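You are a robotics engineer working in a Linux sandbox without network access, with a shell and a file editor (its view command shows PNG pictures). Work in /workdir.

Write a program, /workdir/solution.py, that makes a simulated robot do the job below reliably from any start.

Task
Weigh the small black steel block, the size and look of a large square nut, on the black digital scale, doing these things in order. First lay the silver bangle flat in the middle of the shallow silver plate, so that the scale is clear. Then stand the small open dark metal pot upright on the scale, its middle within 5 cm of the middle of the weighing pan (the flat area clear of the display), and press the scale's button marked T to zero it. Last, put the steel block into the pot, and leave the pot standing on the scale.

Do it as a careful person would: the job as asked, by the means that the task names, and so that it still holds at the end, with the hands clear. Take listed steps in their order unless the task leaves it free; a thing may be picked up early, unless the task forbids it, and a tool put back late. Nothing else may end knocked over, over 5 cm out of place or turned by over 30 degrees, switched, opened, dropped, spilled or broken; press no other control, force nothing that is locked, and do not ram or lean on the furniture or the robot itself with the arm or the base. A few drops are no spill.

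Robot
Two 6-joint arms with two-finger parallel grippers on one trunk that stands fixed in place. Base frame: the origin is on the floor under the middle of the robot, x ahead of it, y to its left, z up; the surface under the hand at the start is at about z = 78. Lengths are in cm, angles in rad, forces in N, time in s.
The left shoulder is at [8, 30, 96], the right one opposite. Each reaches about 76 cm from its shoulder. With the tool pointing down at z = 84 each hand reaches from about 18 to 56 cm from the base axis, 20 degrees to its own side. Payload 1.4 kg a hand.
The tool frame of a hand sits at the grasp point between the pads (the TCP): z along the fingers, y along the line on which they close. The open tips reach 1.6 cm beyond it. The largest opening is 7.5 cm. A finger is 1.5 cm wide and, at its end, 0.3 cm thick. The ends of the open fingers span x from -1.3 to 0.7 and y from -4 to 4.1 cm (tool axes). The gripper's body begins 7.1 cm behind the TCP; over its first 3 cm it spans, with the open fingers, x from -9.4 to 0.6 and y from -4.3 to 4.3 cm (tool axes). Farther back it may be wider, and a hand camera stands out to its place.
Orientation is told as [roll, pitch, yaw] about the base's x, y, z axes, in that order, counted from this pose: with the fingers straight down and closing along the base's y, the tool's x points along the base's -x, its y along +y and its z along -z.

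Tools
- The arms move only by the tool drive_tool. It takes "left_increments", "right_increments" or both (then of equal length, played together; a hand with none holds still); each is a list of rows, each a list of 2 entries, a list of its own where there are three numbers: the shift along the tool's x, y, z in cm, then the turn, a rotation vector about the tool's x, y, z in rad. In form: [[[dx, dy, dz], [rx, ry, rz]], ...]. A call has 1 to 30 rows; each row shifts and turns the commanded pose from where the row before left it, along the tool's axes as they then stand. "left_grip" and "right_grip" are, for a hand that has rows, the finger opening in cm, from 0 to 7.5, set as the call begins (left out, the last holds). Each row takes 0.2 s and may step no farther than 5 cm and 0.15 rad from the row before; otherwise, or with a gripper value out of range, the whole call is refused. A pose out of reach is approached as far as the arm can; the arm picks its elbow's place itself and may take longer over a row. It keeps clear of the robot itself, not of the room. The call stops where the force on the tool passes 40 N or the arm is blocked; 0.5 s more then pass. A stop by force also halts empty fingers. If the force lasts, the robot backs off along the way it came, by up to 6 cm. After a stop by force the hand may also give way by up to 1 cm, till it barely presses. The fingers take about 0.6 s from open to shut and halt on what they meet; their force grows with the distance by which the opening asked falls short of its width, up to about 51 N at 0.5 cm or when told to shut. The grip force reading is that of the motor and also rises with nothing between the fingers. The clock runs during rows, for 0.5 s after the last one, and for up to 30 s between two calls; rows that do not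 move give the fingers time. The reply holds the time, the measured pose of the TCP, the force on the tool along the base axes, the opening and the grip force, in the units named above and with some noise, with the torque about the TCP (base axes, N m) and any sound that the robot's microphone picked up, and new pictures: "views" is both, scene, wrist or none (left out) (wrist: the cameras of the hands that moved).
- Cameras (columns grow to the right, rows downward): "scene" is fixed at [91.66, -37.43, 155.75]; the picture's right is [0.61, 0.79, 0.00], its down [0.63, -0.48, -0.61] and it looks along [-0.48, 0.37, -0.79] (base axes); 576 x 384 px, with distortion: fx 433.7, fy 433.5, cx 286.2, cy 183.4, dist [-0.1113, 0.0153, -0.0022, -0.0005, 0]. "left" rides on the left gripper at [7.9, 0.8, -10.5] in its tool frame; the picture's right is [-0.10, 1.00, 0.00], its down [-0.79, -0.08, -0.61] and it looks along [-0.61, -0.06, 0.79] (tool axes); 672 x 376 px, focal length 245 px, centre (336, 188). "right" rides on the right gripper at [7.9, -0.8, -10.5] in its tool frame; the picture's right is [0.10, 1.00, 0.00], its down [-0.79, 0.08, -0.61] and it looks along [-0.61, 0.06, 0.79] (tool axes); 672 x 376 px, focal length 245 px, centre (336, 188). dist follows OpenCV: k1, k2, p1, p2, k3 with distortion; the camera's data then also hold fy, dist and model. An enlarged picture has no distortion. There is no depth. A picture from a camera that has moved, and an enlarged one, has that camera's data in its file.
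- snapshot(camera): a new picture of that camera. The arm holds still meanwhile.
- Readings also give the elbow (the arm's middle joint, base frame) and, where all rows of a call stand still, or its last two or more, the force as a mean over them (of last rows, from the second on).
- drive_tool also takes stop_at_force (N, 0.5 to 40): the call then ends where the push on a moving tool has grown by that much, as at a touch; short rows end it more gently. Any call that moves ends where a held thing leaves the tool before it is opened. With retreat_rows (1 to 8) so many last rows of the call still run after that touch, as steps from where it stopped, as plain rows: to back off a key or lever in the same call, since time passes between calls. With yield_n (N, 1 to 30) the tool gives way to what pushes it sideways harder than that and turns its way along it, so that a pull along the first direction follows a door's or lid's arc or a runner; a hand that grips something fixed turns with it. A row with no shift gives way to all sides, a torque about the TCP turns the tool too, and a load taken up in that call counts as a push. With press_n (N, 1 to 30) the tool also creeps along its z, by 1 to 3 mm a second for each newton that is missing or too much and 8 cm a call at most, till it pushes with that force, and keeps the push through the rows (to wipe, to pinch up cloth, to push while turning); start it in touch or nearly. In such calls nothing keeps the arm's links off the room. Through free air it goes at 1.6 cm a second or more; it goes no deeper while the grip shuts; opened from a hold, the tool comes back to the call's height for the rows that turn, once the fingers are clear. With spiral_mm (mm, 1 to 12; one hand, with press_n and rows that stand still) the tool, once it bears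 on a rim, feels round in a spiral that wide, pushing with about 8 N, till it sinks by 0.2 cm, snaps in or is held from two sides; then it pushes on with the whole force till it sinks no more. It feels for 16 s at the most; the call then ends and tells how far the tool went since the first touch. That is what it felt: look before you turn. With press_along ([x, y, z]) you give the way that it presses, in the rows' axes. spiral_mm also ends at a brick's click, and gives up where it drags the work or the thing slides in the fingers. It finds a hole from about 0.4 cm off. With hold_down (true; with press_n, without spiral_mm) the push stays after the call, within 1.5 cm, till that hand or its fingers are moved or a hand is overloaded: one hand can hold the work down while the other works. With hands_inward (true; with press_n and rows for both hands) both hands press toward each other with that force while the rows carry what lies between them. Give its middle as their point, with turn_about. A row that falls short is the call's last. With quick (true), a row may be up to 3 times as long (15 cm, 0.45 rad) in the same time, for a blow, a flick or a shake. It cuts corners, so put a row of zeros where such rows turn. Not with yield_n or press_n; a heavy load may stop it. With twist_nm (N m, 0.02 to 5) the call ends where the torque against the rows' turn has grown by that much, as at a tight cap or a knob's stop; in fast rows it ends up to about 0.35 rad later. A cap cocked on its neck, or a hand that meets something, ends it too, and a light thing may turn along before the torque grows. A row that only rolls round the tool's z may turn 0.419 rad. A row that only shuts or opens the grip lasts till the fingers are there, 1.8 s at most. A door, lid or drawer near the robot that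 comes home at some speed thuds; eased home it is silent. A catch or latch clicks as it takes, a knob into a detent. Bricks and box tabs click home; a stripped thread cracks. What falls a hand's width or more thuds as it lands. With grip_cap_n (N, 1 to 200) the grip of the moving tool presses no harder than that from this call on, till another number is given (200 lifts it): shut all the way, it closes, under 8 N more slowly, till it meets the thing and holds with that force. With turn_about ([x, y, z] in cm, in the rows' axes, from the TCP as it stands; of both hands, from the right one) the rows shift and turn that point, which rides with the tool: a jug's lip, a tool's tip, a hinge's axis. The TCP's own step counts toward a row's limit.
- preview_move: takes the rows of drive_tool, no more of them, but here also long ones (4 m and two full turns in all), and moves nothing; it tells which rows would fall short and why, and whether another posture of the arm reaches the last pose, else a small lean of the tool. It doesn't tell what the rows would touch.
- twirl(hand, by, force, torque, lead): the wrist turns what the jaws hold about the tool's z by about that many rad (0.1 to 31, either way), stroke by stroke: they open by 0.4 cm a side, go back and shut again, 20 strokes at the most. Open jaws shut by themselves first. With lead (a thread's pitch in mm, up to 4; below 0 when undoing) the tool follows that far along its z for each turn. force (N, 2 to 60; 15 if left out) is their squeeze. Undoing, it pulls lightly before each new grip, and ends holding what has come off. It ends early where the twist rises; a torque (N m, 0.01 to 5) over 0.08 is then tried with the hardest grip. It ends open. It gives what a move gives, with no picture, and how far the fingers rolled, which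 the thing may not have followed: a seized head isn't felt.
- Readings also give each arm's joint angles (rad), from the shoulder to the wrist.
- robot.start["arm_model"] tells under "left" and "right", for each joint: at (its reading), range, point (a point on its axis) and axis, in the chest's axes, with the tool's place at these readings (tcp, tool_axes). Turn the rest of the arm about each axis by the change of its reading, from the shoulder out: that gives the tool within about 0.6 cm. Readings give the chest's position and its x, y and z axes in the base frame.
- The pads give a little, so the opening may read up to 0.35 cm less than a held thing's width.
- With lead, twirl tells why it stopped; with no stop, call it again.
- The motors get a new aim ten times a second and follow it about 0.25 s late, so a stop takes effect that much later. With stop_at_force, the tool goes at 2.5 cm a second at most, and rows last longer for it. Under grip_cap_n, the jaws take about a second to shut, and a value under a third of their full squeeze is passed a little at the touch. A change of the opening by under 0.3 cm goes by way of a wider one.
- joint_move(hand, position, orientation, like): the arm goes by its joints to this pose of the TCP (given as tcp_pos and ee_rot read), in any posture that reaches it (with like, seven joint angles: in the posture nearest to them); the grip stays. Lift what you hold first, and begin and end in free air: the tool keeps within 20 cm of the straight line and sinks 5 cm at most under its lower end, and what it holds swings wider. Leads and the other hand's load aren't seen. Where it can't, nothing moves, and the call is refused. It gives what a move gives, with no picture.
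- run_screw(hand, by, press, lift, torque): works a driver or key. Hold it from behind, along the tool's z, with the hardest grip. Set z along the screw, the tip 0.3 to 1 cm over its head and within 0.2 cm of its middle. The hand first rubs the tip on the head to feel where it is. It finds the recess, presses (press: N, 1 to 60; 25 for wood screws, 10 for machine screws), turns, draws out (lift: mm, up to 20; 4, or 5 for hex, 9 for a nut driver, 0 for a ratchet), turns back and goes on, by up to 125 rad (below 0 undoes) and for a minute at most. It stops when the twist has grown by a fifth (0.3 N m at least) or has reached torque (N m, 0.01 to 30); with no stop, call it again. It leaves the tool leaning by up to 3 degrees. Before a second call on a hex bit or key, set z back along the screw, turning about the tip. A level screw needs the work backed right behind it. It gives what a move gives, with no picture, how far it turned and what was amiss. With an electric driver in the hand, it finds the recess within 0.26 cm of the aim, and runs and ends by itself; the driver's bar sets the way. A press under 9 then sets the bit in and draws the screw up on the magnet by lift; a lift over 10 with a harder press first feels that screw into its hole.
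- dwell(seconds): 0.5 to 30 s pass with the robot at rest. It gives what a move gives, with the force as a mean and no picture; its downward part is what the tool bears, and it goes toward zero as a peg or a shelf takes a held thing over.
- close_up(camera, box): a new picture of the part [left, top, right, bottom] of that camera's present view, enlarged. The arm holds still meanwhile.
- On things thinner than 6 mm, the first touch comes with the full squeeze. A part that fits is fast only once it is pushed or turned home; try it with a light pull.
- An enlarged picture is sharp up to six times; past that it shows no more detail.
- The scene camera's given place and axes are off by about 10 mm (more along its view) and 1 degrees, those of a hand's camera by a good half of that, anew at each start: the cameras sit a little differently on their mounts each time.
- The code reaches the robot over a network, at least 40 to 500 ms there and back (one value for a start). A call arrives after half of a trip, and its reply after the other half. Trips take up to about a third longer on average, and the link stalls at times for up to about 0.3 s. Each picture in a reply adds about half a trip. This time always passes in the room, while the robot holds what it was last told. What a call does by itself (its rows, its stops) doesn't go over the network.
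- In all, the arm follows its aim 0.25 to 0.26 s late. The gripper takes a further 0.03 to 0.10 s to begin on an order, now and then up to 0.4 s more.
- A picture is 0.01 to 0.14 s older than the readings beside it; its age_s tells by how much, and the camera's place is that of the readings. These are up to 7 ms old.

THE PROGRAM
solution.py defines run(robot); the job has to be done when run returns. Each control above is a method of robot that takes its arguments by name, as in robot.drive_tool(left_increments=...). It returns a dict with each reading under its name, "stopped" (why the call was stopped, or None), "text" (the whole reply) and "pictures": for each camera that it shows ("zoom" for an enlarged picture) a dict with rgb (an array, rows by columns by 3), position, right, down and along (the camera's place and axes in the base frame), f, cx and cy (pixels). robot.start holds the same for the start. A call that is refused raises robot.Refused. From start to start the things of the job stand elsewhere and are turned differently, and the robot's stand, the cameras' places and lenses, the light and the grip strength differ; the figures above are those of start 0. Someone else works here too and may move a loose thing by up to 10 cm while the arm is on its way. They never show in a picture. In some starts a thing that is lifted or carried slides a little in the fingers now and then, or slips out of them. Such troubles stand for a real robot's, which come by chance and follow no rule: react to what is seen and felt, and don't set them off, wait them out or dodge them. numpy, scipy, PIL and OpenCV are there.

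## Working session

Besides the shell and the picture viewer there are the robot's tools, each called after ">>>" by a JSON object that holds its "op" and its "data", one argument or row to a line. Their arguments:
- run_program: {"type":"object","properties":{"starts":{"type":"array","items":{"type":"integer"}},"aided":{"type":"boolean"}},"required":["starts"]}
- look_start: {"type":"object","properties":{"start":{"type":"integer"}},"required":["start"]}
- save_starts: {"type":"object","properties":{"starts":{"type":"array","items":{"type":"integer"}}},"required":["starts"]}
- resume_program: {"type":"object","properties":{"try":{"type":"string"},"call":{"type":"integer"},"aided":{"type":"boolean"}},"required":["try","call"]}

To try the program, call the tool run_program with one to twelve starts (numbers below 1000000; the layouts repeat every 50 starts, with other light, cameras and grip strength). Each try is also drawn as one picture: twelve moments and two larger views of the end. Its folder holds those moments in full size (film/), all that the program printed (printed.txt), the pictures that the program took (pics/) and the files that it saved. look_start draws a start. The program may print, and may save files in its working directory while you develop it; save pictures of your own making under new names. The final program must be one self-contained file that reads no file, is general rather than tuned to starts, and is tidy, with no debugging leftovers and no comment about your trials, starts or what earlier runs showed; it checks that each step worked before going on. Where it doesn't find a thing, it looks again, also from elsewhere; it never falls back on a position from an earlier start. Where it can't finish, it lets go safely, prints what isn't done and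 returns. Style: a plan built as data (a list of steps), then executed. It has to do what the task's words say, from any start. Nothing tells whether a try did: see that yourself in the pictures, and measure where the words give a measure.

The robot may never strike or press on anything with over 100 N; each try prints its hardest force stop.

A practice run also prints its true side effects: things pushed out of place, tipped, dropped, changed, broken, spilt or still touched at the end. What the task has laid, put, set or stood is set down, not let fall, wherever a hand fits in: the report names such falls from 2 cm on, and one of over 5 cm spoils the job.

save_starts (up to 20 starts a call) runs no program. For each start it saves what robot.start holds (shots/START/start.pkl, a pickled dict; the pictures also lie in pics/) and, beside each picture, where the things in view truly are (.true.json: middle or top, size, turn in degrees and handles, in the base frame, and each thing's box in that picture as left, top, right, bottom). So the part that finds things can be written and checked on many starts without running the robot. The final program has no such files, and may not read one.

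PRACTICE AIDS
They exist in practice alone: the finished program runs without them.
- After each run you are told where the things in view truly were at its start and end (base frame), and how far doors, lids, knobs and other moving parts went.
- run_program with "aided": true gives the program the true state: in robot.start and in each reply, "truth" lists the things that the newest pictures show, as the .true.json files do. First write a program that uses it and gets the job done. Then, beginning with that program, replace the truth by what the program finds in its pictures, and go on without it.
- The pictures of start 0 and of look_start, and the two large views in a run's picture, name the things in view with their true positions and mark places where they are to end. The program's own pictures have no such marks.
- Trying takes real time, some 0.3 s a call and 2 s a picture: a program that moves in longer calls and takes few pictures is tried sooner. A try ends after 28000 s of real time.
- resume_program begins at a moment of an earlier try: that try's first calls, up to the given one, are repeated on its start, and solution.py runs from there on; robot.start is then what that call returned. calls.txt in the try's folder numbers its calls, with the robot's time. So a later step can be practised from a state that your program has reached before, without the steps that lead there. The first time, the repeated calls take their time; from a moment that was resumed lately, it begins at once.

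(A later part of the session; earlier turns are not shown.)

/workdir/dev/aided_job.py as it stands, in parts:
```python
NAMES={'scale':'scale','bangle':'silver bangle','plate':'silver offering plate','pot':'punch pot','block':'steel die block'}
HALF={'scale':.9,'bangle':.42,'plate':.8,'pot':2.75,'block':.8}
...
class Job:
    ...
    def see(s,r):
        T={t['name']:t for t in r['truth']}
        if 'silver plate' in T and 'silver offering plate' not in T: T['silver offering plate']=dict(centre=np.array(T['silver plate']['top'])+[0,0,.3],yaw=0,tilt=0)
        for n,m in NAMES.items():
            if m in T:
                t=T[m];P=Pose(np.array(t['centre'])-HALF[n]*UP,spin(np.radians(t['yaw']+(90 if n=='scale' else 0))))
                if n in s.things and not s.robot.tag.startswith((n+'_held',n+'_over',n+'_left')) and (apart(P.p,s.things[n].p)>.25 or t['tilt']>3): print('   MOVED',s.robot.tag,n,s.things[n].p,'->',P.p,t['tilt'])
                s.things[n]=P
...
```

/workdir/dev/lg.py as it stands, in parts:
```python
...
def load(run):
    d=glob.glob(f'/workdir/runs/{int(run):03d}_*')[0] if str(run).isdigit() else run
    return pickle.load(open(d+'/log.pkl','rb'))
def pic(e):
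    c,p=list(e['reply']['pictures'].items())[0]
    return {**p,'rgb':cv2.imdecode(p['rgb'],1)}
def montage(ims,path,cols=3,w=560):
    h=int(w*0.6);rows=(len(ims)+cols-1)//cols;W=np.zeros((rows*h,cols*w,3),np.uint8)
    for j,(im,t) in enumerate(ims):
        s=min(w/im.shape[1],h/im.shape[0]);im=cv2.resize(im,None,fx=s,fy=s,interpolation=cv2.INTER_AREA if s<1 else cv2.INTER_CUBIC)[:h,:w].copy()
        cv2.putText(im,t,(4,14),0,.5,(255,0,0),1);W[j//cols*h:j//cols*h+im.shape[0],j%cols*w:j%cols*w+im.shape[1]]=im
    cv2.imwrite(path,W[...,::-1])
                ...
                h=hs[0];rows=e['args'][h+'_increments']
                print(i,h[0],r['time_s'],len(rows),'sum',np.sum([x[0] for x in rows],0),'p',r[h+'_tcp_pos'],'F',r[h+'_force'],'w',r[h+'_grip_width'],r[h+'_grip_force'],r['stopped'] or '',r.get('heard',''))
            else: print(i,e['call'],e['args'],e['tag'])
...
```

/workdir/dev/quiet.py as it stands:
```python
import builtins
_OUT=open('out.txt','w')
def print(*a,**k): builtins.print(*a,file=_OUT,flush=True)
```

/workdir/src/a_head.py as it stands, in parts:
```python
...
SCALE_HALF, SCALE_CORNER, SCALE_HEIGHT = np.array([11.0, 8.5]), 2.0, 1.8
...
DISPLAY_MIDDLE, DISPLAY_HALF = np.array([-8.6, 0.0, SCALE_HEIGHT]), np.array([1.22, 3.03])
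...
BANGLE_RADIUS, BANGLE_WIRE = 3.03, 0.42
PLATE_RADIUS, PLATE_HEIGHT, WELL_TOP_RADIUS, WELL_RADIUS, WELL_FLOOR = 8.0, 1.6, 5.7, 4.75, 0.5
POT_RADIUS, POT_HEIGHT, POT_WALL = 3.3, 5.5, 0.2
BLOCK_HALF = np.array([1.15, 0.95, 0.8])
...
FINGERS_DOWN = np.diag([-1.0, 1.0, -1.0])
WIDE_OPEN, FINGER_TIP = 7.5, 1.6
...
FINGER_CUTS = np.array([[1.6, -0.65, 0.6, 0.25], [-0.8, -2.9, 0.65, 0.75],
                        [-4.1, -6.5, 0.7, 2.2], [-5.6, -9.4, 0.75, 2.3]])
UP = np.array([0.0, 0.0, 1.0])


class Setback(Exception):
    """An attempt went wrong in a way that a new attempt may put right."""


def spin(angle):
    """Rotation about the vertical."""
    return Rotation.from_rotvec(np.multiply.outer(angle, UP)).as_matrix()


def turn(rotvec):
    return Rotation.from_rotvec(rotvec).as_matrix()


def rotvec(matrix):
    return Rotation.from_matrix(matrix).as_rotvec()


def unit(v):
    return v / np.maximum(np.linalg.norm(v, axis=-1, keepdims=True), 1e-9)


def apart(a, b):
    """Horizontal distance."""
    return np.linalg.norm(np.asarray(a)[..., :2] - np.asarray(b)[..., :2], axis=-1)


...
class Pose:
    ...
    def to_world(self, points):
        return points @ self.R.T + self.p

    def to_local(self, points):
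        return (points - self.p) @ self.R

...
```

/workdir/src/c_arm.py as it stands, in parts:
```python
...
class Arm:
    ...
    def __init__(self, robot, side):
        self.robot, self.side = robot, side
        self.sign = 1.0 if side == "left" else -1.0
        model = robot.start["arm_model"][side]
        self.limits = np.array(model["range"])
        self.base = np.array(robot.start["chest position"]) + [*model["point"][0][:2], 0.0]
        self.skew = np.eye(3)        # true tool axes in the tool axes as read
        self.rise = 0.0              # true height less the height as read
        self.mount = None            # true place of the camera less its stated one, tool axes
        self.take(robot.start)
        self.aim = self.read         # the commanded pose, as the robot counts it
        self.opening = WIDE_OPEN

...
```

```bash
cd /workdir; for a in "2 48 53" "11 43 50" "9 40 45" "5 62 72" "5 84 92" "11 66 74"; do set -- $a; echo start $1; python3 dev/lg.py calls runs/005_start$1 $2 $3 | cut -c1-150; done; python3 - <<'E'
import sys;sys.path.insert(0,'dev')
from lg import *
ims=[]
for s,tags in((2,['pot_held','slip']),(11,['pot_held','pot_over','button_low']),(5,['button_low','block_over']),(1,['bangle_low'])):
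    L=load(f'runs/005_start{s}')
    ims+=[(pic(e)['rgb'],f"s{s} {i} {e['tag']}") for i,e in enumerate(L) if e['reply']['pictures'] and e['tag'] in tags]
montage(ims[:9],'dev/w.png',w=480)
E
```

```text
start 2
48 r 73.6 4 sum [0. 0. 0.] p [50.19, -19.31, 81.72] F [-4.2, -1.3, 2.2] w 6.45 58.6  
49 r 75.8 8 sum [-1.08  0.   -3.33] p [49.21, -19.49, 83.22] F [-1.4, -1.1, -3.6] w 6.43 58.1  
50 snapshot {'camera': 'right'} pot_held
51 r 79.6 17 sum [ 4.37 17.81 -3.4 ] p [38.67, -5.6, 87.3] F [1.8, 1.4, -0.3] w 0.0 44.1 stopped in row 15 (right hand): the held thing left the tool;
52 snapshot {'camera': 'right'} slip
start 11
43 r 65.9 2 sum [ 0.19 -0.02 -0.11] p [68.08, -15.68, 81.27] F [4.0, 0.6, 1.4] w 7.48 0.1  
44 r 67.0 3 sum [-0.5  -0.02 -0.32] p [68.16, -15.65, 81.55] F [-4.2, -2.0, -0.9] w 7.48 0.0  
45 r 68.6 4 sum [0. 0. 0.] p [68.1, -15.68, 81.57] F [-0.4, -0.4, 0.4] w 6.59 52.1  
46 r 70.7 8 sum [-2.34  0.   -2.6 ] p [66.91, -15.97, 82.02] F [-0.7, -0.3, -4.3] w 6.55 51.4  
47 snapshot {'camera': 'right'} pot_held
48 r 75.2 19 sum [ 4.53 19.19 -5.6 ] p [53.67, -0.87, 84.44] F [9.7, 5.5, -3.4] w 6.49 48.0  
49 snapshot {'camera': 'right'} pot_over
start 9
40 r 71.3 4 sum [0. 0. 0.] p [53.67, -28.06, 81.85] F [-3.3, -0.2, 0.5] w 6.49 59.5  
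41 r 73.7 8 sum [-1.25 -0.   -3.27] p [52.97, -28.09, 83.3] F [1.2, -0.6, -4.2] w 6.49 59.7  
42 snapshot {'camera': 'right'} pot_held
43 r 76.8 17 sum [-5.04 17.12 -0.02] p [54.41, -15.97, 85.69] F [5.3, 1.9, -0.7] w 0.0 45.4 stopped in row 11 (right hand): the held thing left the to
44 snapshot {'camera': 'right'} slip
start 5
62 l 106.8 21 sum [-17.48 -31.9   11.51] p [20.89, -4.6, 89.71] F [-1.8, 4.2, -0.4] w 0.0 38.7  
63 snapshot {'camera': 'left'} button_high
64 l 109.9 10 sum [-0.11 -0.16  5.05] p [21.04, -5.56, 85.11] F [-0.5, -1.3, 1.0] w 0.0 38.5  
65 l 111.2 3 sum [0.42 0.08 0.39] p [20.88, -5.17, 84.43] F [-0.7, -0.6, 2.2] w 0.0 38.6  
66 snapshot {'camera': 'left'} button_low
67 l 113.6 6 sum [-0.1   0.07  1.75] p [20.94, -5.32, 82.84] F [-0.4, 0.2, 2.4] w 0.0 37.9  
68 l 114.7 2 sum [ 0.03 -0.    0.3 ] p [21.03, -5.37, 82.58] F [-0.3, -0.1, 1.8] w 0.0 38.9  
69 l 115.8 2 sum [ 0.03 -0.    0.3 ] p [21.05, -5.38, 82.35] F [0.0, 0.6, 2.2] w 0.0 38.0  
70 l 116.9 2 sum [ 0.03 -0.    0.3 ] p [20.99, -5.34, 81.98] F [0.5, -2.3, 1.0] w 0.0 38.2  
71 l 118.0 2 sum [ 0.03 -0.    0.3 ] p [21.0, -5.38, 81.87] F [-0.4, 1.0, 4.1] w 0.0 38.3  
start 5
84 r 141.3 8 sum [ 0.33 -0.04  2.79] p [20.63, 16.65, 83.06] F [-0.1, -2.0, 0.3] w 4.2 0.1  
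85 r 143.2 4 sum [0. 0. 0.] p [20.63, 16.68, 82.98] F [0.0, 0.0, 0.8] w 0.0 36.4  
86 r 145.7 8 sum [-1.11  0.   -3.32] p [20.52, 16.42, 85.01] F [2.6, 8.3, -1.6] w 0.0 37.1  
87 snapshot {'camera': 'right'} block_held
88 r 151.1 22 sum [ 12.82 -15.01  -6.62] p [29.29, -2.28, 89.31] F [0.8, 1.5, 1.8] w 0.0 37.0  
89 snapshot {'camera': 'right'} block_over
90 r 154.6 12 sum [-6.76 -2.7   2.91] p [36.0, 1.18, 87.95] F [-1.3, 0.1, 0.2] w 0.0 36.5  
91 r 155.9 3 sum [-0.3  -0.   -0.23] p [36.07, 1.31, 88.19] F [-6.8, -7.4, -1.2] w 0.0 36.4  
start 11
66 r 100.7 24 sum [ 31.35 -22.76 -25.26] p [22.01, -33.79, 100.02] F [1.3, 1.7, -0.8] w 7.49 0.1  
67 snapshot {'camera': 'scene'} pot_done
68 close_up {'camera': 'scene', 'box': [186, 176, 389, 311]} pot_donez
69 r 105.8 21 sum [-28.01  21.41  11.65] p [44.23, -5.61, 90.11] F [-5.9, -3.6, -2.1] w 0.0 40.6  
70 snapshot {'camera': 'right'} button_high
71 r 108.5 10 sum [0.   0.14 5.45] p [44.63, -5.13, 85.05] F [-6.8, -4.3, 0.6] w 0.0 40.0  
72 snapshot {'camera': 'right'} button_low
73 r 110.6 7 sum [ 0.11 -0.05  2.36] p [44.84, -4.91, 82.68] F [-0.7, -0.7, 1.9] w 0.0 40.0  
```

View /workdir/dev/w.png

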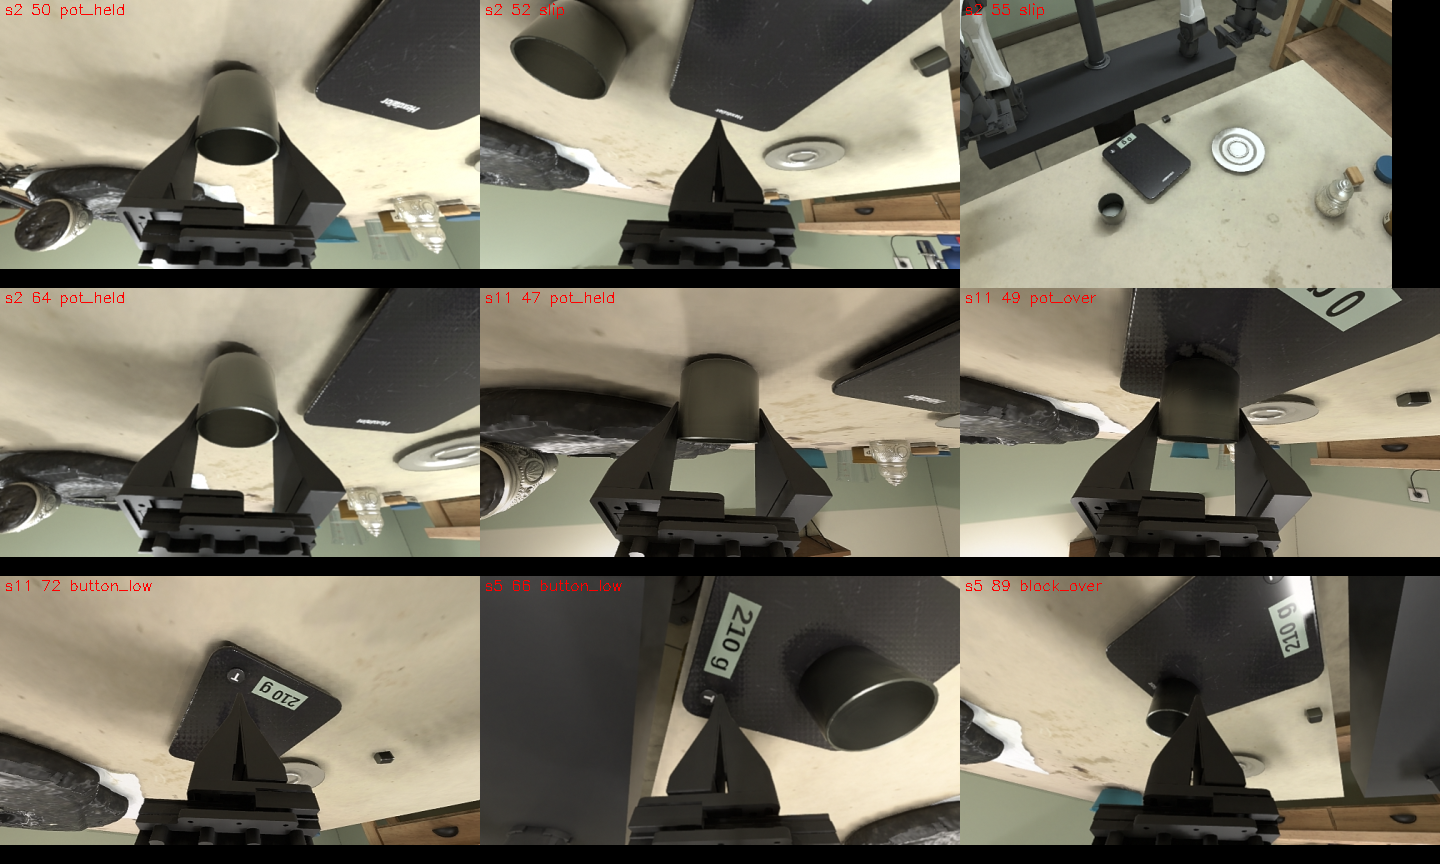

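```bash
cd /workdir
cat > src/b_see.py <<'E'
# ---------------------------------------------------------------------------------------------
# Seeing: outlines of known shapes are searched for in a picture, then fitted to its edges
# ---------------------------------------------------------------------------------------------

class View:
    """A picture with its camera. Pixels marked as hidden are left out of all measuring."""

    def __init__(self, picture, eye=None):
        axes = np.column_stack([picture[k] for k in ("right", "down", "along")])
        self.eye = eye or Pose(np.array(picture["position"], float), axes)
        self.focal = np.array([picture["f"], picture.get("fy", picture["f"])])
        self.centre = np.array([picture["cx"], picture["cy"]]) - 0.5
        self.dist = picture.get("dist")
        self.grey = cv2.GaussianBlur(np.asarray(picture["rgb"], np.float32).mean(2), (0, 0), 0.7)
        self.hidden = np.zeros(self.grey.shape, np.uint8)

    def project(self, points):
        local = self.eye.to_local(points)
        xy = local[..., :2] / np.maximum(local[..., 2:], 0.5)
        if self.dist is not None:
            k1, k2, p1, p2, k3 = self.dist
            r2 = np.minimum((xy ** 2).sum(-1, keepdims=True), 2.0)
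            xy = (xy * (1 + r2 * (k1 + r2 * (k2 + r2 * k3)) + 2 * (xy @ [p2, p1])[..., None])
                  + r2 * [p2, p1])
        return xy * self.focal + self.centre

    def pixels_per_cm(self, point):
        return self.focal[0] / max(self.eye.to_local(point)[2], 5.0)

    @staticmethod
    def sample(image, pixels, outside=0.0):
        maps = pixels.reshape(-1, pixels.shape[-2], 2).astype(np.float32)
        values = cv2.remap(image, maps, None, cv2.INTER_LINEAR, borderValue=outside)
        return values.reshape(pixels.shape[:-1] + image.shape[2:])

    def shows(self, pixels):
        return self.sample(self.hidden, pixels, 255) == 0

    def brightness(self, points):
        """Grey levels at those of the points that are in view."""
        pixels = self.project(points)
        return self.sample(self.grey, pixels)[self.shows(pixels)]

    def hide(self, points, margin=3):
        """Hide the convex hull of points in space."""
        hull = cv2.convexHull(np.clip(self.project(points), -2000, 2000).astype(np.int32))
        cv2.fillConvexPoly(self.hidden, hull, 255)
        cv2.polylines(self.hidden, [hull], True, 255, 2 * margin)

    def edge_field(self, blur):
        """Per pixel the direction of the brightness step, and the same with the angle doubled."""
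        light = np.log(self.grey + DARK_LEVEL)
        step = np.gradient(light, axis=1) + 1j * np.gradient(light, axis=0)
        size = np.abs(step) + 1e-6
        crest = size / cv2.dilate(size, np.ones((3, 3), np.uint8))
        weight = size ** 2 / (size ** 2 + 0.035 ** 2) * crest ** 4 * (self.hidden == 0)
        single, double = weight * step / size, weight * (step / size) ** 2
        layers = np.dstack([single.real, single.imag, double.real, double.imag])
        return cv2.GaussianBlur(layers.astype(np.float32), (0, 0), blur) * blur


@dataclass
class Edges:
    """Points on a thing's visible edges, in its own frame."""
    points: np.ndarray
    along: np.ndarray        # direction of the edge
    outward: np.ndarray      # tells which side of it is the outside
    sign: np.ndarray         # 1: brighter outside, -1: darker outside, 0: either
    weight: np.ndarray

    @staticmethod
    def of(points, along, outward, sign, weight=1.0):
        ones = np.ones(len(points))
        return Edges(points, along * ones[:, None], outward * ones[:, None], sign * ones, weight * ones)

    def __add__(self, other):
        return Edges(*(np.concatenate(pair) for pair in zip(vars(self).values(), vars(other).values())))

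    def __getitem__(self, chosen):
        return Edges(*(values[chosen] for values in vars(self).values()))

    def in_picture(self, view, pose):
        """The points' pixels and the edges' outward normals there."""
        pixels, ahead, outside = (view.project(pose.to_world(self.points + 0.02 * way))
                                  for way in (0.0, self.along, self.outward))
        normals = unit((ahead - pixels)[:, ::-1] * [1, -1])
        return pixels, normals * np.where(((outside - pixels) * normals).sum(1) < 0, -1, 1)[:, None]


def spokes(count):
    angles = (np.arange(count) + 0.5) * 2 * np.pi / count
    return np.column_stack([np.cos(angles), np.sin(angles), np.zeros(count)])


def circle_edges(radius, height, sign, weight=1.0, count=40):
    out = spokes(count)
    return Edges.of(radius * out + height * UP, np.cross(UP, out), out, sign, weight)


def polygon_edges(corners, sign, count):
    """Edges round a convex polygon in space, at even distances."""
    sides = np.roll(corners, -1, axis=0) - corners
    ends = np.cumsum(np.linalg.norm(sides, axis=1))
    spots = (np.arange(count) + 0.5) * ends[-1] / count
    side = np.searchsorted(ends, spots)
    along = unit(sides[side])
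    points = corners[side] + sides[side] - (ends[side] - spots)[:, None] * along
    return Edges.of(points, along, unit(points - corners.mean(0)), sign)


def silhouette(body, eye, sign, count):
    """The outline of a convex body, given by points, as seen from the eye."""
    ahead = unit(body.mean(0) - eye)
    across = np.linalg.svd(ahead[None])[2][1:]
    rays = body - eye
    flat = rays @ across.T / np.maximum(rays @ ahead, 0.5)[:, None]
    hull = cv2.convexHull((1000 * flat).astype(np.float32), returnPoints=False)[:, 0]
    return polygon_edges(body[hull], sign, count)


def rounded_rectangle(half, radius, height=0.0):
    out = spokes(32)
    return np.sign(out) * [*(half - radius), 0.0] + radius * out + height * UP


def scale_edges(eye, dark_ground):
    rim = polygon_edges(rounded_rectangle(SCALE_HALF, SCALE_CORNER, SCALE_HEIGHT - 0.05), 1, 110)
    out = np.cross(rim.along, UP)
    facing = ((eye - rim.points) * out).sum(1) > 0
    rim.points[facing, 2] = 0.3
    rim.weight[facing] = 0.15
    corners = DISPLAY_MIDDLE + np.array([[1, 1, 0], [-1, 1, 0], [-1, -1, 0], [1, -1, 0]]) * [*DISPLAY_HALF, 0]
    return rim + polygon_edges(corners, -1, 40)


def bangle_edges(eye, dark_ground):
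    wire = circle_edges(BANGLE_RADIUS, BANGLE_WIRE, -1 if dark_ground else 0, count=36)
    across = unit(np.cross(wire.along, eye - wire.points))
    inner, outer = (replace(wire, points=wire.points + side * 0.85 * BANGLE_WIRE * across,
                            outward=side * across) for side in (-1, 1))
    return inner + outer


def plate_edges(eye, dark_ground):
    floor = circle_edges(WELL_RADIUS, WELL_FLOOR, 0, 0.5, 36)
    in_sight = (unit(eye - floor.points) * (UP - floor.outward)).sum(1) > 0.1
    return (circle_edges(PLATE_RADIUS, PLATE_HEIGHT, 0, count=60) + floor[in_sight]
            + circle_edges(WELL_TOP_RADIUS, PLATE_HEIGHT - 0.2, 0, 0.2, 30))


POT_BODY = np.vstack([POT_RADIUS * spokes(48) + height * UP for height in (0.1, POT_HEIGHT)])


def pot_edges(eye, dark_ground):
    wall = silhouette(POT_BODY, eye, 0 if dark_ground else 1, 70)
    mouth = circle_edges(POT_RADIUS - POT_WALL, POT_HEIGHT, 1)
    if dark_ground:
        wall.weight[:] = 0.3
        return mouth + wall[np.abs(wall.points[:, 2] - POT_HEIGHT / 2) < 2.5]
    wall.weight[wall.points[:, 2] < 0.2] = 0.2
    mouth.weight[:] = 0.5
    return wall + mouth[mouth.outward @ unit(eye * [1, 1, 0]) > 0.2]


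BLOCK_BODY = np.vstack([rounded_rectangle(BLOCK_HALF[1:], 0.4, end * BLOCK_HALF[0])[:, [2, 0, 1]]
                        for end in (-1, 1)]) + BLOCK_HALF[2] * UP


def block_edges(eye, dark_ground):
    outline = silhouette(BLOCK_BODY, eye, 0 if dark_ground else 1, 40)
    outline.weight[outline.points[:, 2] < 0.3] = 0.5
    return outline


def finger_corners(opening, side, cuts):
    return np.array([[x, side * (opening / 2 + y), z] for z, back, front, thick in cuts
                     for x in (back, front) for y in (0.0, thick)])


def finger_edges(eye, dark_ground):
    """The outlines of the ends of the open fingers, in the tool frame."""
    outlines = [silhouette(finger_corners(WIDE_OPEN, side, FINGER_CUTS[:2]), eye, 1, 90)
                for side in (-1, 1)]
    both = outlines[0] + outlines[1]
    return both[both.points[:, 2] > FINGER_CUTS[1, 0] + 0.2]


@dataclass
class Shape:
    edges: Callable          # (eye in the thing's frame, on dark ground) -> Edges
    grid: float              # step of the search
    yaws: tuple = (0.0,)     # turns to be searched
    enough: float = 0.5      # part of the edges that must be found


SHAPES = {
    "scale": Shape(scale_edges, 1.0, tuple(np.radians(np.arange(-90, 90, 7.5)))),
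    "bangle": Shape(bangle_edges, 0.25),
    "plate": Shape(plate_edges, 0.5),
    "pot": Shape(pot_edges, 0.5),
    "block": Shape(block_edges, 0.3, tuple(np.radians(np.arange(0, 180, 30)))),
    "fingers": Shape(finger_edges, 0.2),
}


@dataclass
class Match:
    pose: Pose               # the thing, on the ground as assumed
    lift: float              # how much higher it appears
    slant: np.ndarray        # how it appears turned about the pivot
    apparent: Pose           # the thing with both of these applied
    found: float             # part of the visible edges that were found
    visible: float           # part of the edges that are in view


def nearest_edges(view, pixels, normals, sign, reach):
    """For each point: how far along its normal the best fitting edge lies, and if there is one."""
    offsets = np.arange(-np.ceil(reach) - 1, np.ceil(reach) + 1.1, 0.5)
    lines = pixels[:, None] + offsets[:, None] * normals[:, None]
    sideways = normals[:, None, ::-1] * [1, -1]
    grey = np.mean([view.sample(view.grey, lines + k * sideways) for k in (-1, 0, 1)], axis=0)
    slope = (grey[:, 2:] - grey[:, :-2])
    slope = np.where(sign[:, None] == 0, np.abs(slope), sign[:, None] * slope)
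    clear = view.shows(lines)
    strength = (slope / (grey[:, 1:-1] + DARK_LEVEL) * (clear[:, 2:] & clear[:, :-2]))[:, 1:-1]
    before, here, after = slope[:, :-2], slope[:, 1:-1], slope[:, 2:]
    offsets = offsets[2:-2] + 0.25 * (before - after) / np.minimum(before - 2 * here + after, -1e-6)
    crest = (here >= before) & (here > after) & (strength > FAINTEST_EDGE)
    merit = np.where(crest, np.sqrt(np.abs(strength)) * np.exp(-np.minimum((offsets / reach) ** 2, 20)), 0)
    best = np.arange(len(pixels)), merit.argmax(1)
    return np.where(crest[best], offsets[best], 0.0), crest[best]


def fit(view, shape, guess, dark_ground, spread, pivot=None):
    """Fit a shape to the picture's edges. Spread: the likely error in height and in slant."""
    pivot = guess.p if pivot is None else pivot
    scale = view.pixels_per_cm(guess.p)
    prior = np.array([0.01, 0.01, 1 / spread[0], 1 / spread[1], 1 / spread[1], 0.3])

    def placed(x):
        slant = turn([x[3], x[4], 0.0])
        return Pose(slant @ (guess.p + x[:3] - pivot) + pivot, slant @ spin(x[5]) @ guess.R)

    x = np.zeros(6)
    finest = max(2.0, 0.1 * scale)
    for reach in np.geomspace(max(2.0 * shape.grid * scale, finest), finest, 6):
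        edges = shape.edges(placed(x).to_local(view.eye.p), dark_ground)
        pixels, normals = edges.in_picture(view, placed(x))
        offsets, seen = nearest_edges(view, pixels, normals, edges.sign, reach)
        slopes = np.column_stack([
            ((view.project(placed(x + 1e-3 * axis).to_world(edges.points)) - pixels) * normals).sum(1)
            for axis in np.eye(6)]) / 1e-3
        change = np.zeros(6)
        for width in reach * np.array([1.0, 0.6, 0.4, 0.3]):
            miss = offsets - slopes @ change
            weight = seen * edges.weight / (1 + (miss / width) ** 2) ** 2 / (0.7 * reach) ** 2
            change = np.linalg.solve(slopes.T @ (slopes * weight[:, None]) + np.diag(prior ** 2),
                                     slopes.T @ (weight * offsets) - prior ** 2 * x)
        x = x + change
    visible = view.shows(pixels) * edges.weight
    hit = seen * np.exp(-(np.abs(miss) / (0.75 * finest)) ** 3)
    return Match(Pose(guess.p + x[:3] * [1, 1, 0], spin(x[5]) @ guess.R), x[2],
                 np.array([x[3], x[4], 0.0]), placed(x),
                 (hit * visible).sum() / max(visible.sum(), 1e-6), visible.sum() / edges.weight.sum())


def scan(view, shape, spots, dark_ground, count, base=np.eye(3)):
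    """Those of the spots, with their turns, at which the shape's outline matches best."""
    scores, turns = np.full(len(spots), -np.inf), np.zeros(len(spots))
    tile = 0.25 * np.linalg.norm(spots.mean(0) - view.eye.p)
    tiles = np.unique(np.floor(spots[:, :2] / tile), axis=0, return_inverse=True)[1].ravel()
    field_ = view.edge_field(max(1.0, 0.7 * shape.grid * view.pixels_per_cm(spots.mean(0))))
    for members in (np.flatnonzero(tiles == k) for k in range(tiles.max() + 1)):
        for yaw in shape.yaws:
            middle = Pose(spots[members].mean(0), spin(yaw) @ base)
            edges = shape.edges(middle.to_local(view.eye.p), dark_ground)
            edges = edges[::max(len(edges.points) // 36, 1)]
            nx, ny = edges.in_picture(view, middle)[1].T
            either = edges.sign == 0
            pattern = np.column_stack([edges.sign * nx, edges.sign * ny,
                                       either * (nx * nx - ny * ny), either * 2 * nx * ny])
            pixels = view.project(spots[members, None] + edges.points @ middle.R.T)
            score = np.einsum("sek,ek->s", view.sample(field_, pixels), pattern * edges.weight[:, None])
            score /= edges.weight.sum()
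            better = score > scores[members]
            scores[members[better]], turns[members[better]] = score[better], yaw
    guesses = []
    while len(guesses) < count and scores.max() > 0:
        best = scores.argmax()
        guesses.append(Pose(spots[best], spin(turns[best]) @ base))
        scores[np.linalg.norm(spots - spots[best], axis=1) < 3 * shape.grid] = -np.inf
    return guesses


def grid(*axes):
    return [values.ravel() for values in np.meshgrid(*axes, indexing="ij")]


def spots_around(point, radius, step, lifts=(0.0,)):
    offsets = np.column_stack(grid(*[np.arange(-radius, radius + step / 2, step)] * 2, lifts))
    return point + offsets[apart(offsets, [0, 0]) <= radius]


E
python3 - <<'E'
s=open('/workdir/src/a_head.py').read()
s=s.replace('''UP = np.array([0.0, 0.0, 1.0])
''','''UP = np.array([0.0, 0.0, 1.0])

# The pictures.
DARK_LEVEL = 15.0                            # grey level under which contrast counts for less
FAINTEST_EDGE = 0.02                         # relative change of brightness per pixel
''')
open('/workdir/src/a_head.py','w').write(s)
E
cat > dev/env.py <<'E'
import sys,glob,pickle,json,time
sys.path.insert(0,'/workdir/dev')
from lg import *
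exec(''.join(open(f).read() for f in sorted(glob.glob('/workdir/src/*.py'))))
np.set_printoptions(precision=2,suppress=True,linewidth=200)
NAMES={'scale':'scale','bangle':'silver bangle','plate':'silver offering plate','pot':'punch pot','block':'steel die block'}
HALF={'scale':.9,'bangle':.42,'plate':.8,'pot':2.75,'block':.8}
def truth(lst,out=None):
    out={} if out is None else out
    T={t['name']:t for t in lst}
    if 'silver plate' in T and 'silver offering plate' not in T: T['silver offering plate']=dict(centre=np.array(T['silver plate']['top'])+[0,0,.3],yaw=0,tilt=0)
    for n,m in NAMES.items():
        if m in T:
            t=T[m];out[n]=Pose(np.array(t['centre'])-HALF[n]*UP,spin(np.radians(t['yaw']+(90 if n=='scale' else 0))));out[n].t=t['tilt']
    return out
def shot(i):
    s=pickle.load(open(f'/workdir/shots/{i}/start.pkl','rb'));T={}
    for c in('left','right','scene'): truth(json.load(open(f'/workdir/shots/{i}/pics/000_{c}.true.json'))['things'],T)
    return s,T
def readpose(r,h): return Pose(np.array(r[h+'_tcp_pos'],float),Rotation.from_euler('xyz',r[h+'_ee_rot']).as_matrix()@FINGERS_DOWN)
def overlay(rgb,view,items,k=3,box=None,pad=15,gamma=.7):
    uvs=[]
    for name,pose,dark in items:
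        e=SHAPES[name].edges(pose.to_local(view.eye.p),dark);uvs.append(view.project(pose.to_world(e.points)))
    u=np.vstack(uvs);H,W=rgb.shape[:2]
    x0,y0,x1,y1=box or (int(np.clip(u[:,0].min()-pad,0,W-20)),int(np.clip(u[:,1].min()-pad,0,H-20)),int(np.clip(u[:,0].max()+pad,20,W)),int(np.clip(u[:,1].max()+pad,20,H)))
    k=min(560/(x1-x0),336/(y1-y0))
    im=cv2.resize((255*(rgb[y0:y1,x0:x1]/255.)**gamma).astype(np.uint8),None,fx=k,fy=k,interpolation=cv2.INTER_CUBIC)
    for p in u:
        q=((p-[x0,y0]+.5)*k-.5).round().astype(int)
        if abs(q).max()<5000: cv2.circle(im,tuple(q),1,(255,0,0),-1)
    return im
E
cat > dev/t_fing.py <<'E'
from env import *
ims=[];D=[]
for i in range(20):
    s,T=shot(i)
    for h in('left','right'):
        p=s['pictures'][h];v=View(p);tool=readpose(s,h)
        v.eye=Pose(tool.to_local(v.eye.p),tool.R.T@v.eye.R)
        t=time.time()
        g=scan(v,SHAPES['fingers'],spots_around(np.zeros(3),1.8,.2,np.arange(-1.6,1.7,.2)),False,3)
        m=max((fit(v,SHAPES['fingers'],q,False,(5,.01)) for q in g),key=lambda m:m.found)
        print(i,h[0],m.apparent.p,np.degrees(rotvec(m.apparent.R)),'%.2f %.1fs'%(m.found,time.time()-t));D.append(m.apparent.p)
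        if i<3: ims.append((overlay(p['rgb'],v,[('fingers',m.apparent,False)]),f'{i}{h}'))
print(np.mean(D,0),np.std(D,0));montage(ims,'dev/w.png',2)
E
python3 dev/t_fing.py
```

```text
0 l [-0.26 -0.16  0.71] [-0.05  0.06  0.36] 0.91 0.1s
0 r [-0.75 -0.11  0.53] [-0.05  0.07  2.04] 0.83 0.1s
1 l [-0.09  0.14 -0.52] [-0.06  0.06 -0.45] 0.87 0.1s
1 r [0.02 0.31 0.05] [0.02 0.08 1.8 ] 0.84 0.1s
2 l [-0.01  0.14 -0.6 ] [-0.11  0.07 -1.27] 0.83 0.1s
2 r [-0.86 -0.17  0.27] [0.09 0.05 1.15] 0.87 0.1s
3 l [ 0.45 -0.21 -1.19] [-0.08  0.03 -0.48] 0.85 0.1s
3 r [ 0.99  0.15 -0.81] [-0.    0.1   0.42] 0.77 0.1s
4 l [ 0.16 -0.12 -0.63] [-0.1   0.06 -0.62] 0.86 0.1s
4 r [-0.08  0.1  -0.04] [-0.03  0.1   2.29] 0.81 0.1s
5 l [-0.02 -0.12 -0.76] [-0.12  0.06 -1.42] 0.85 0.1s
5 r [-0.56 -0.12 -0.31] [ 0.06  0.08 -2.56] 0.78 0.1s
6 l [-0.39 -1.19 -0.52] [-0.03  0.07  1.17] 0.88 0.1s
6 r [-0.06  0.17  0.4 ] [0.06 0.07 2.1 ] 0.83 0.1s
7 l [-0.34 -0.38 -0.55] [-0.1   0.06 -1.8 ] 0.80 0.1s
7 r [ 0.53 -0.28 -0.67] [0.03 0.09 2.43] 0.79 0.1s
8 l [ 0.95  0.02 -1.12] [-0.07  0.04 -0.76] 0.87 0.1s
8 r [-0.02  0.04 -0.57] [0.03 0.09 1.68] 0.83 0.1s
9 l [-0.43  0.36 -1.51] [-0.08  0.04 -0.78] 0.87 0.1s
9 r [ 0.34 -0.35  0.84] [ 0.02  0.06 -1.07] 0.73 0.1s
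10 l [ 0.43 -0.14 -1.04] [-0.1   0.05 -0.67] 0.85 0.1s
10 r [-0.34  0.3  -0.25] [0.08 0.05 0.34] 0.88 0.1s
11 l [-1.47  0.14  2.41] [ 0.02  0.04 -0.6 ] 0.74 0.1s
11 r [-0.33 -0.17  0.27] [0.07 0.02 0.18] 0.86 0.1s
12 l [0.36 0.42 0.01] [-0.08  0.    0.62] 0.78 0.1s
12 r [ 0.26  0.2  -1.65] [0.07 0.06 1.75] 0.76 0.1s
13 l [ 0.16  0.28 -0.65] [-0.1   0.05 -0.9 ] 0.85 0.1s
13 r [-0.52 -0.32  0.48] [0.07 0.05 1.19] 0.90 0.1s
14 l [ 0.04  0.39 -0.81] [-0.1   0.07 -2.27] 0.82 0.1s
14 r [-0.23 -0.57 -0.34] [-0.03  0.07 -2.07] 0.68 0.1s
15 l [ 0.47  0.16 -1.09] [-0.12  0.05 -0.68] 0.75 0.1s
15 r [-0.43 -0.16 -0.01] [0.08 0.05 0.47] 0.74 0.1s
16 l [ 0.37 -0.04 -1.01] [-0.04  0.06 -0.7 ] 0.87 0.1s
16 r [ 0.23  0.18 -0.72] [0.08 0.07 0.62] 0.85 0.1s
17 l [-0.19 -0.51 -1.05] [-0.07  0.06 -0.48] 0.89 0.1s
17 r [-2.06 -0.42  1.17] [0.09 0.04 0.48] 0.62 0.1s
18 l [-0.34 -0.4   0.03] [-0.07  0.07 -1.42] 0.80 0.1s
18 r [ 0.09 -0.39  0.52] [-0.03  0.11  2.62] 0.76 0.1s
19 l [-0.38 -0.17 -0.04] [-0.07  0.03 -0.4 ] 0.88 0.1s
19 r [ 0.25  0.13 -0.93] [0.04 0.1  1.66] 0.83 0.1s
[-0.1  -0.07 -0.29] [0.56 0.31 0.78]
```

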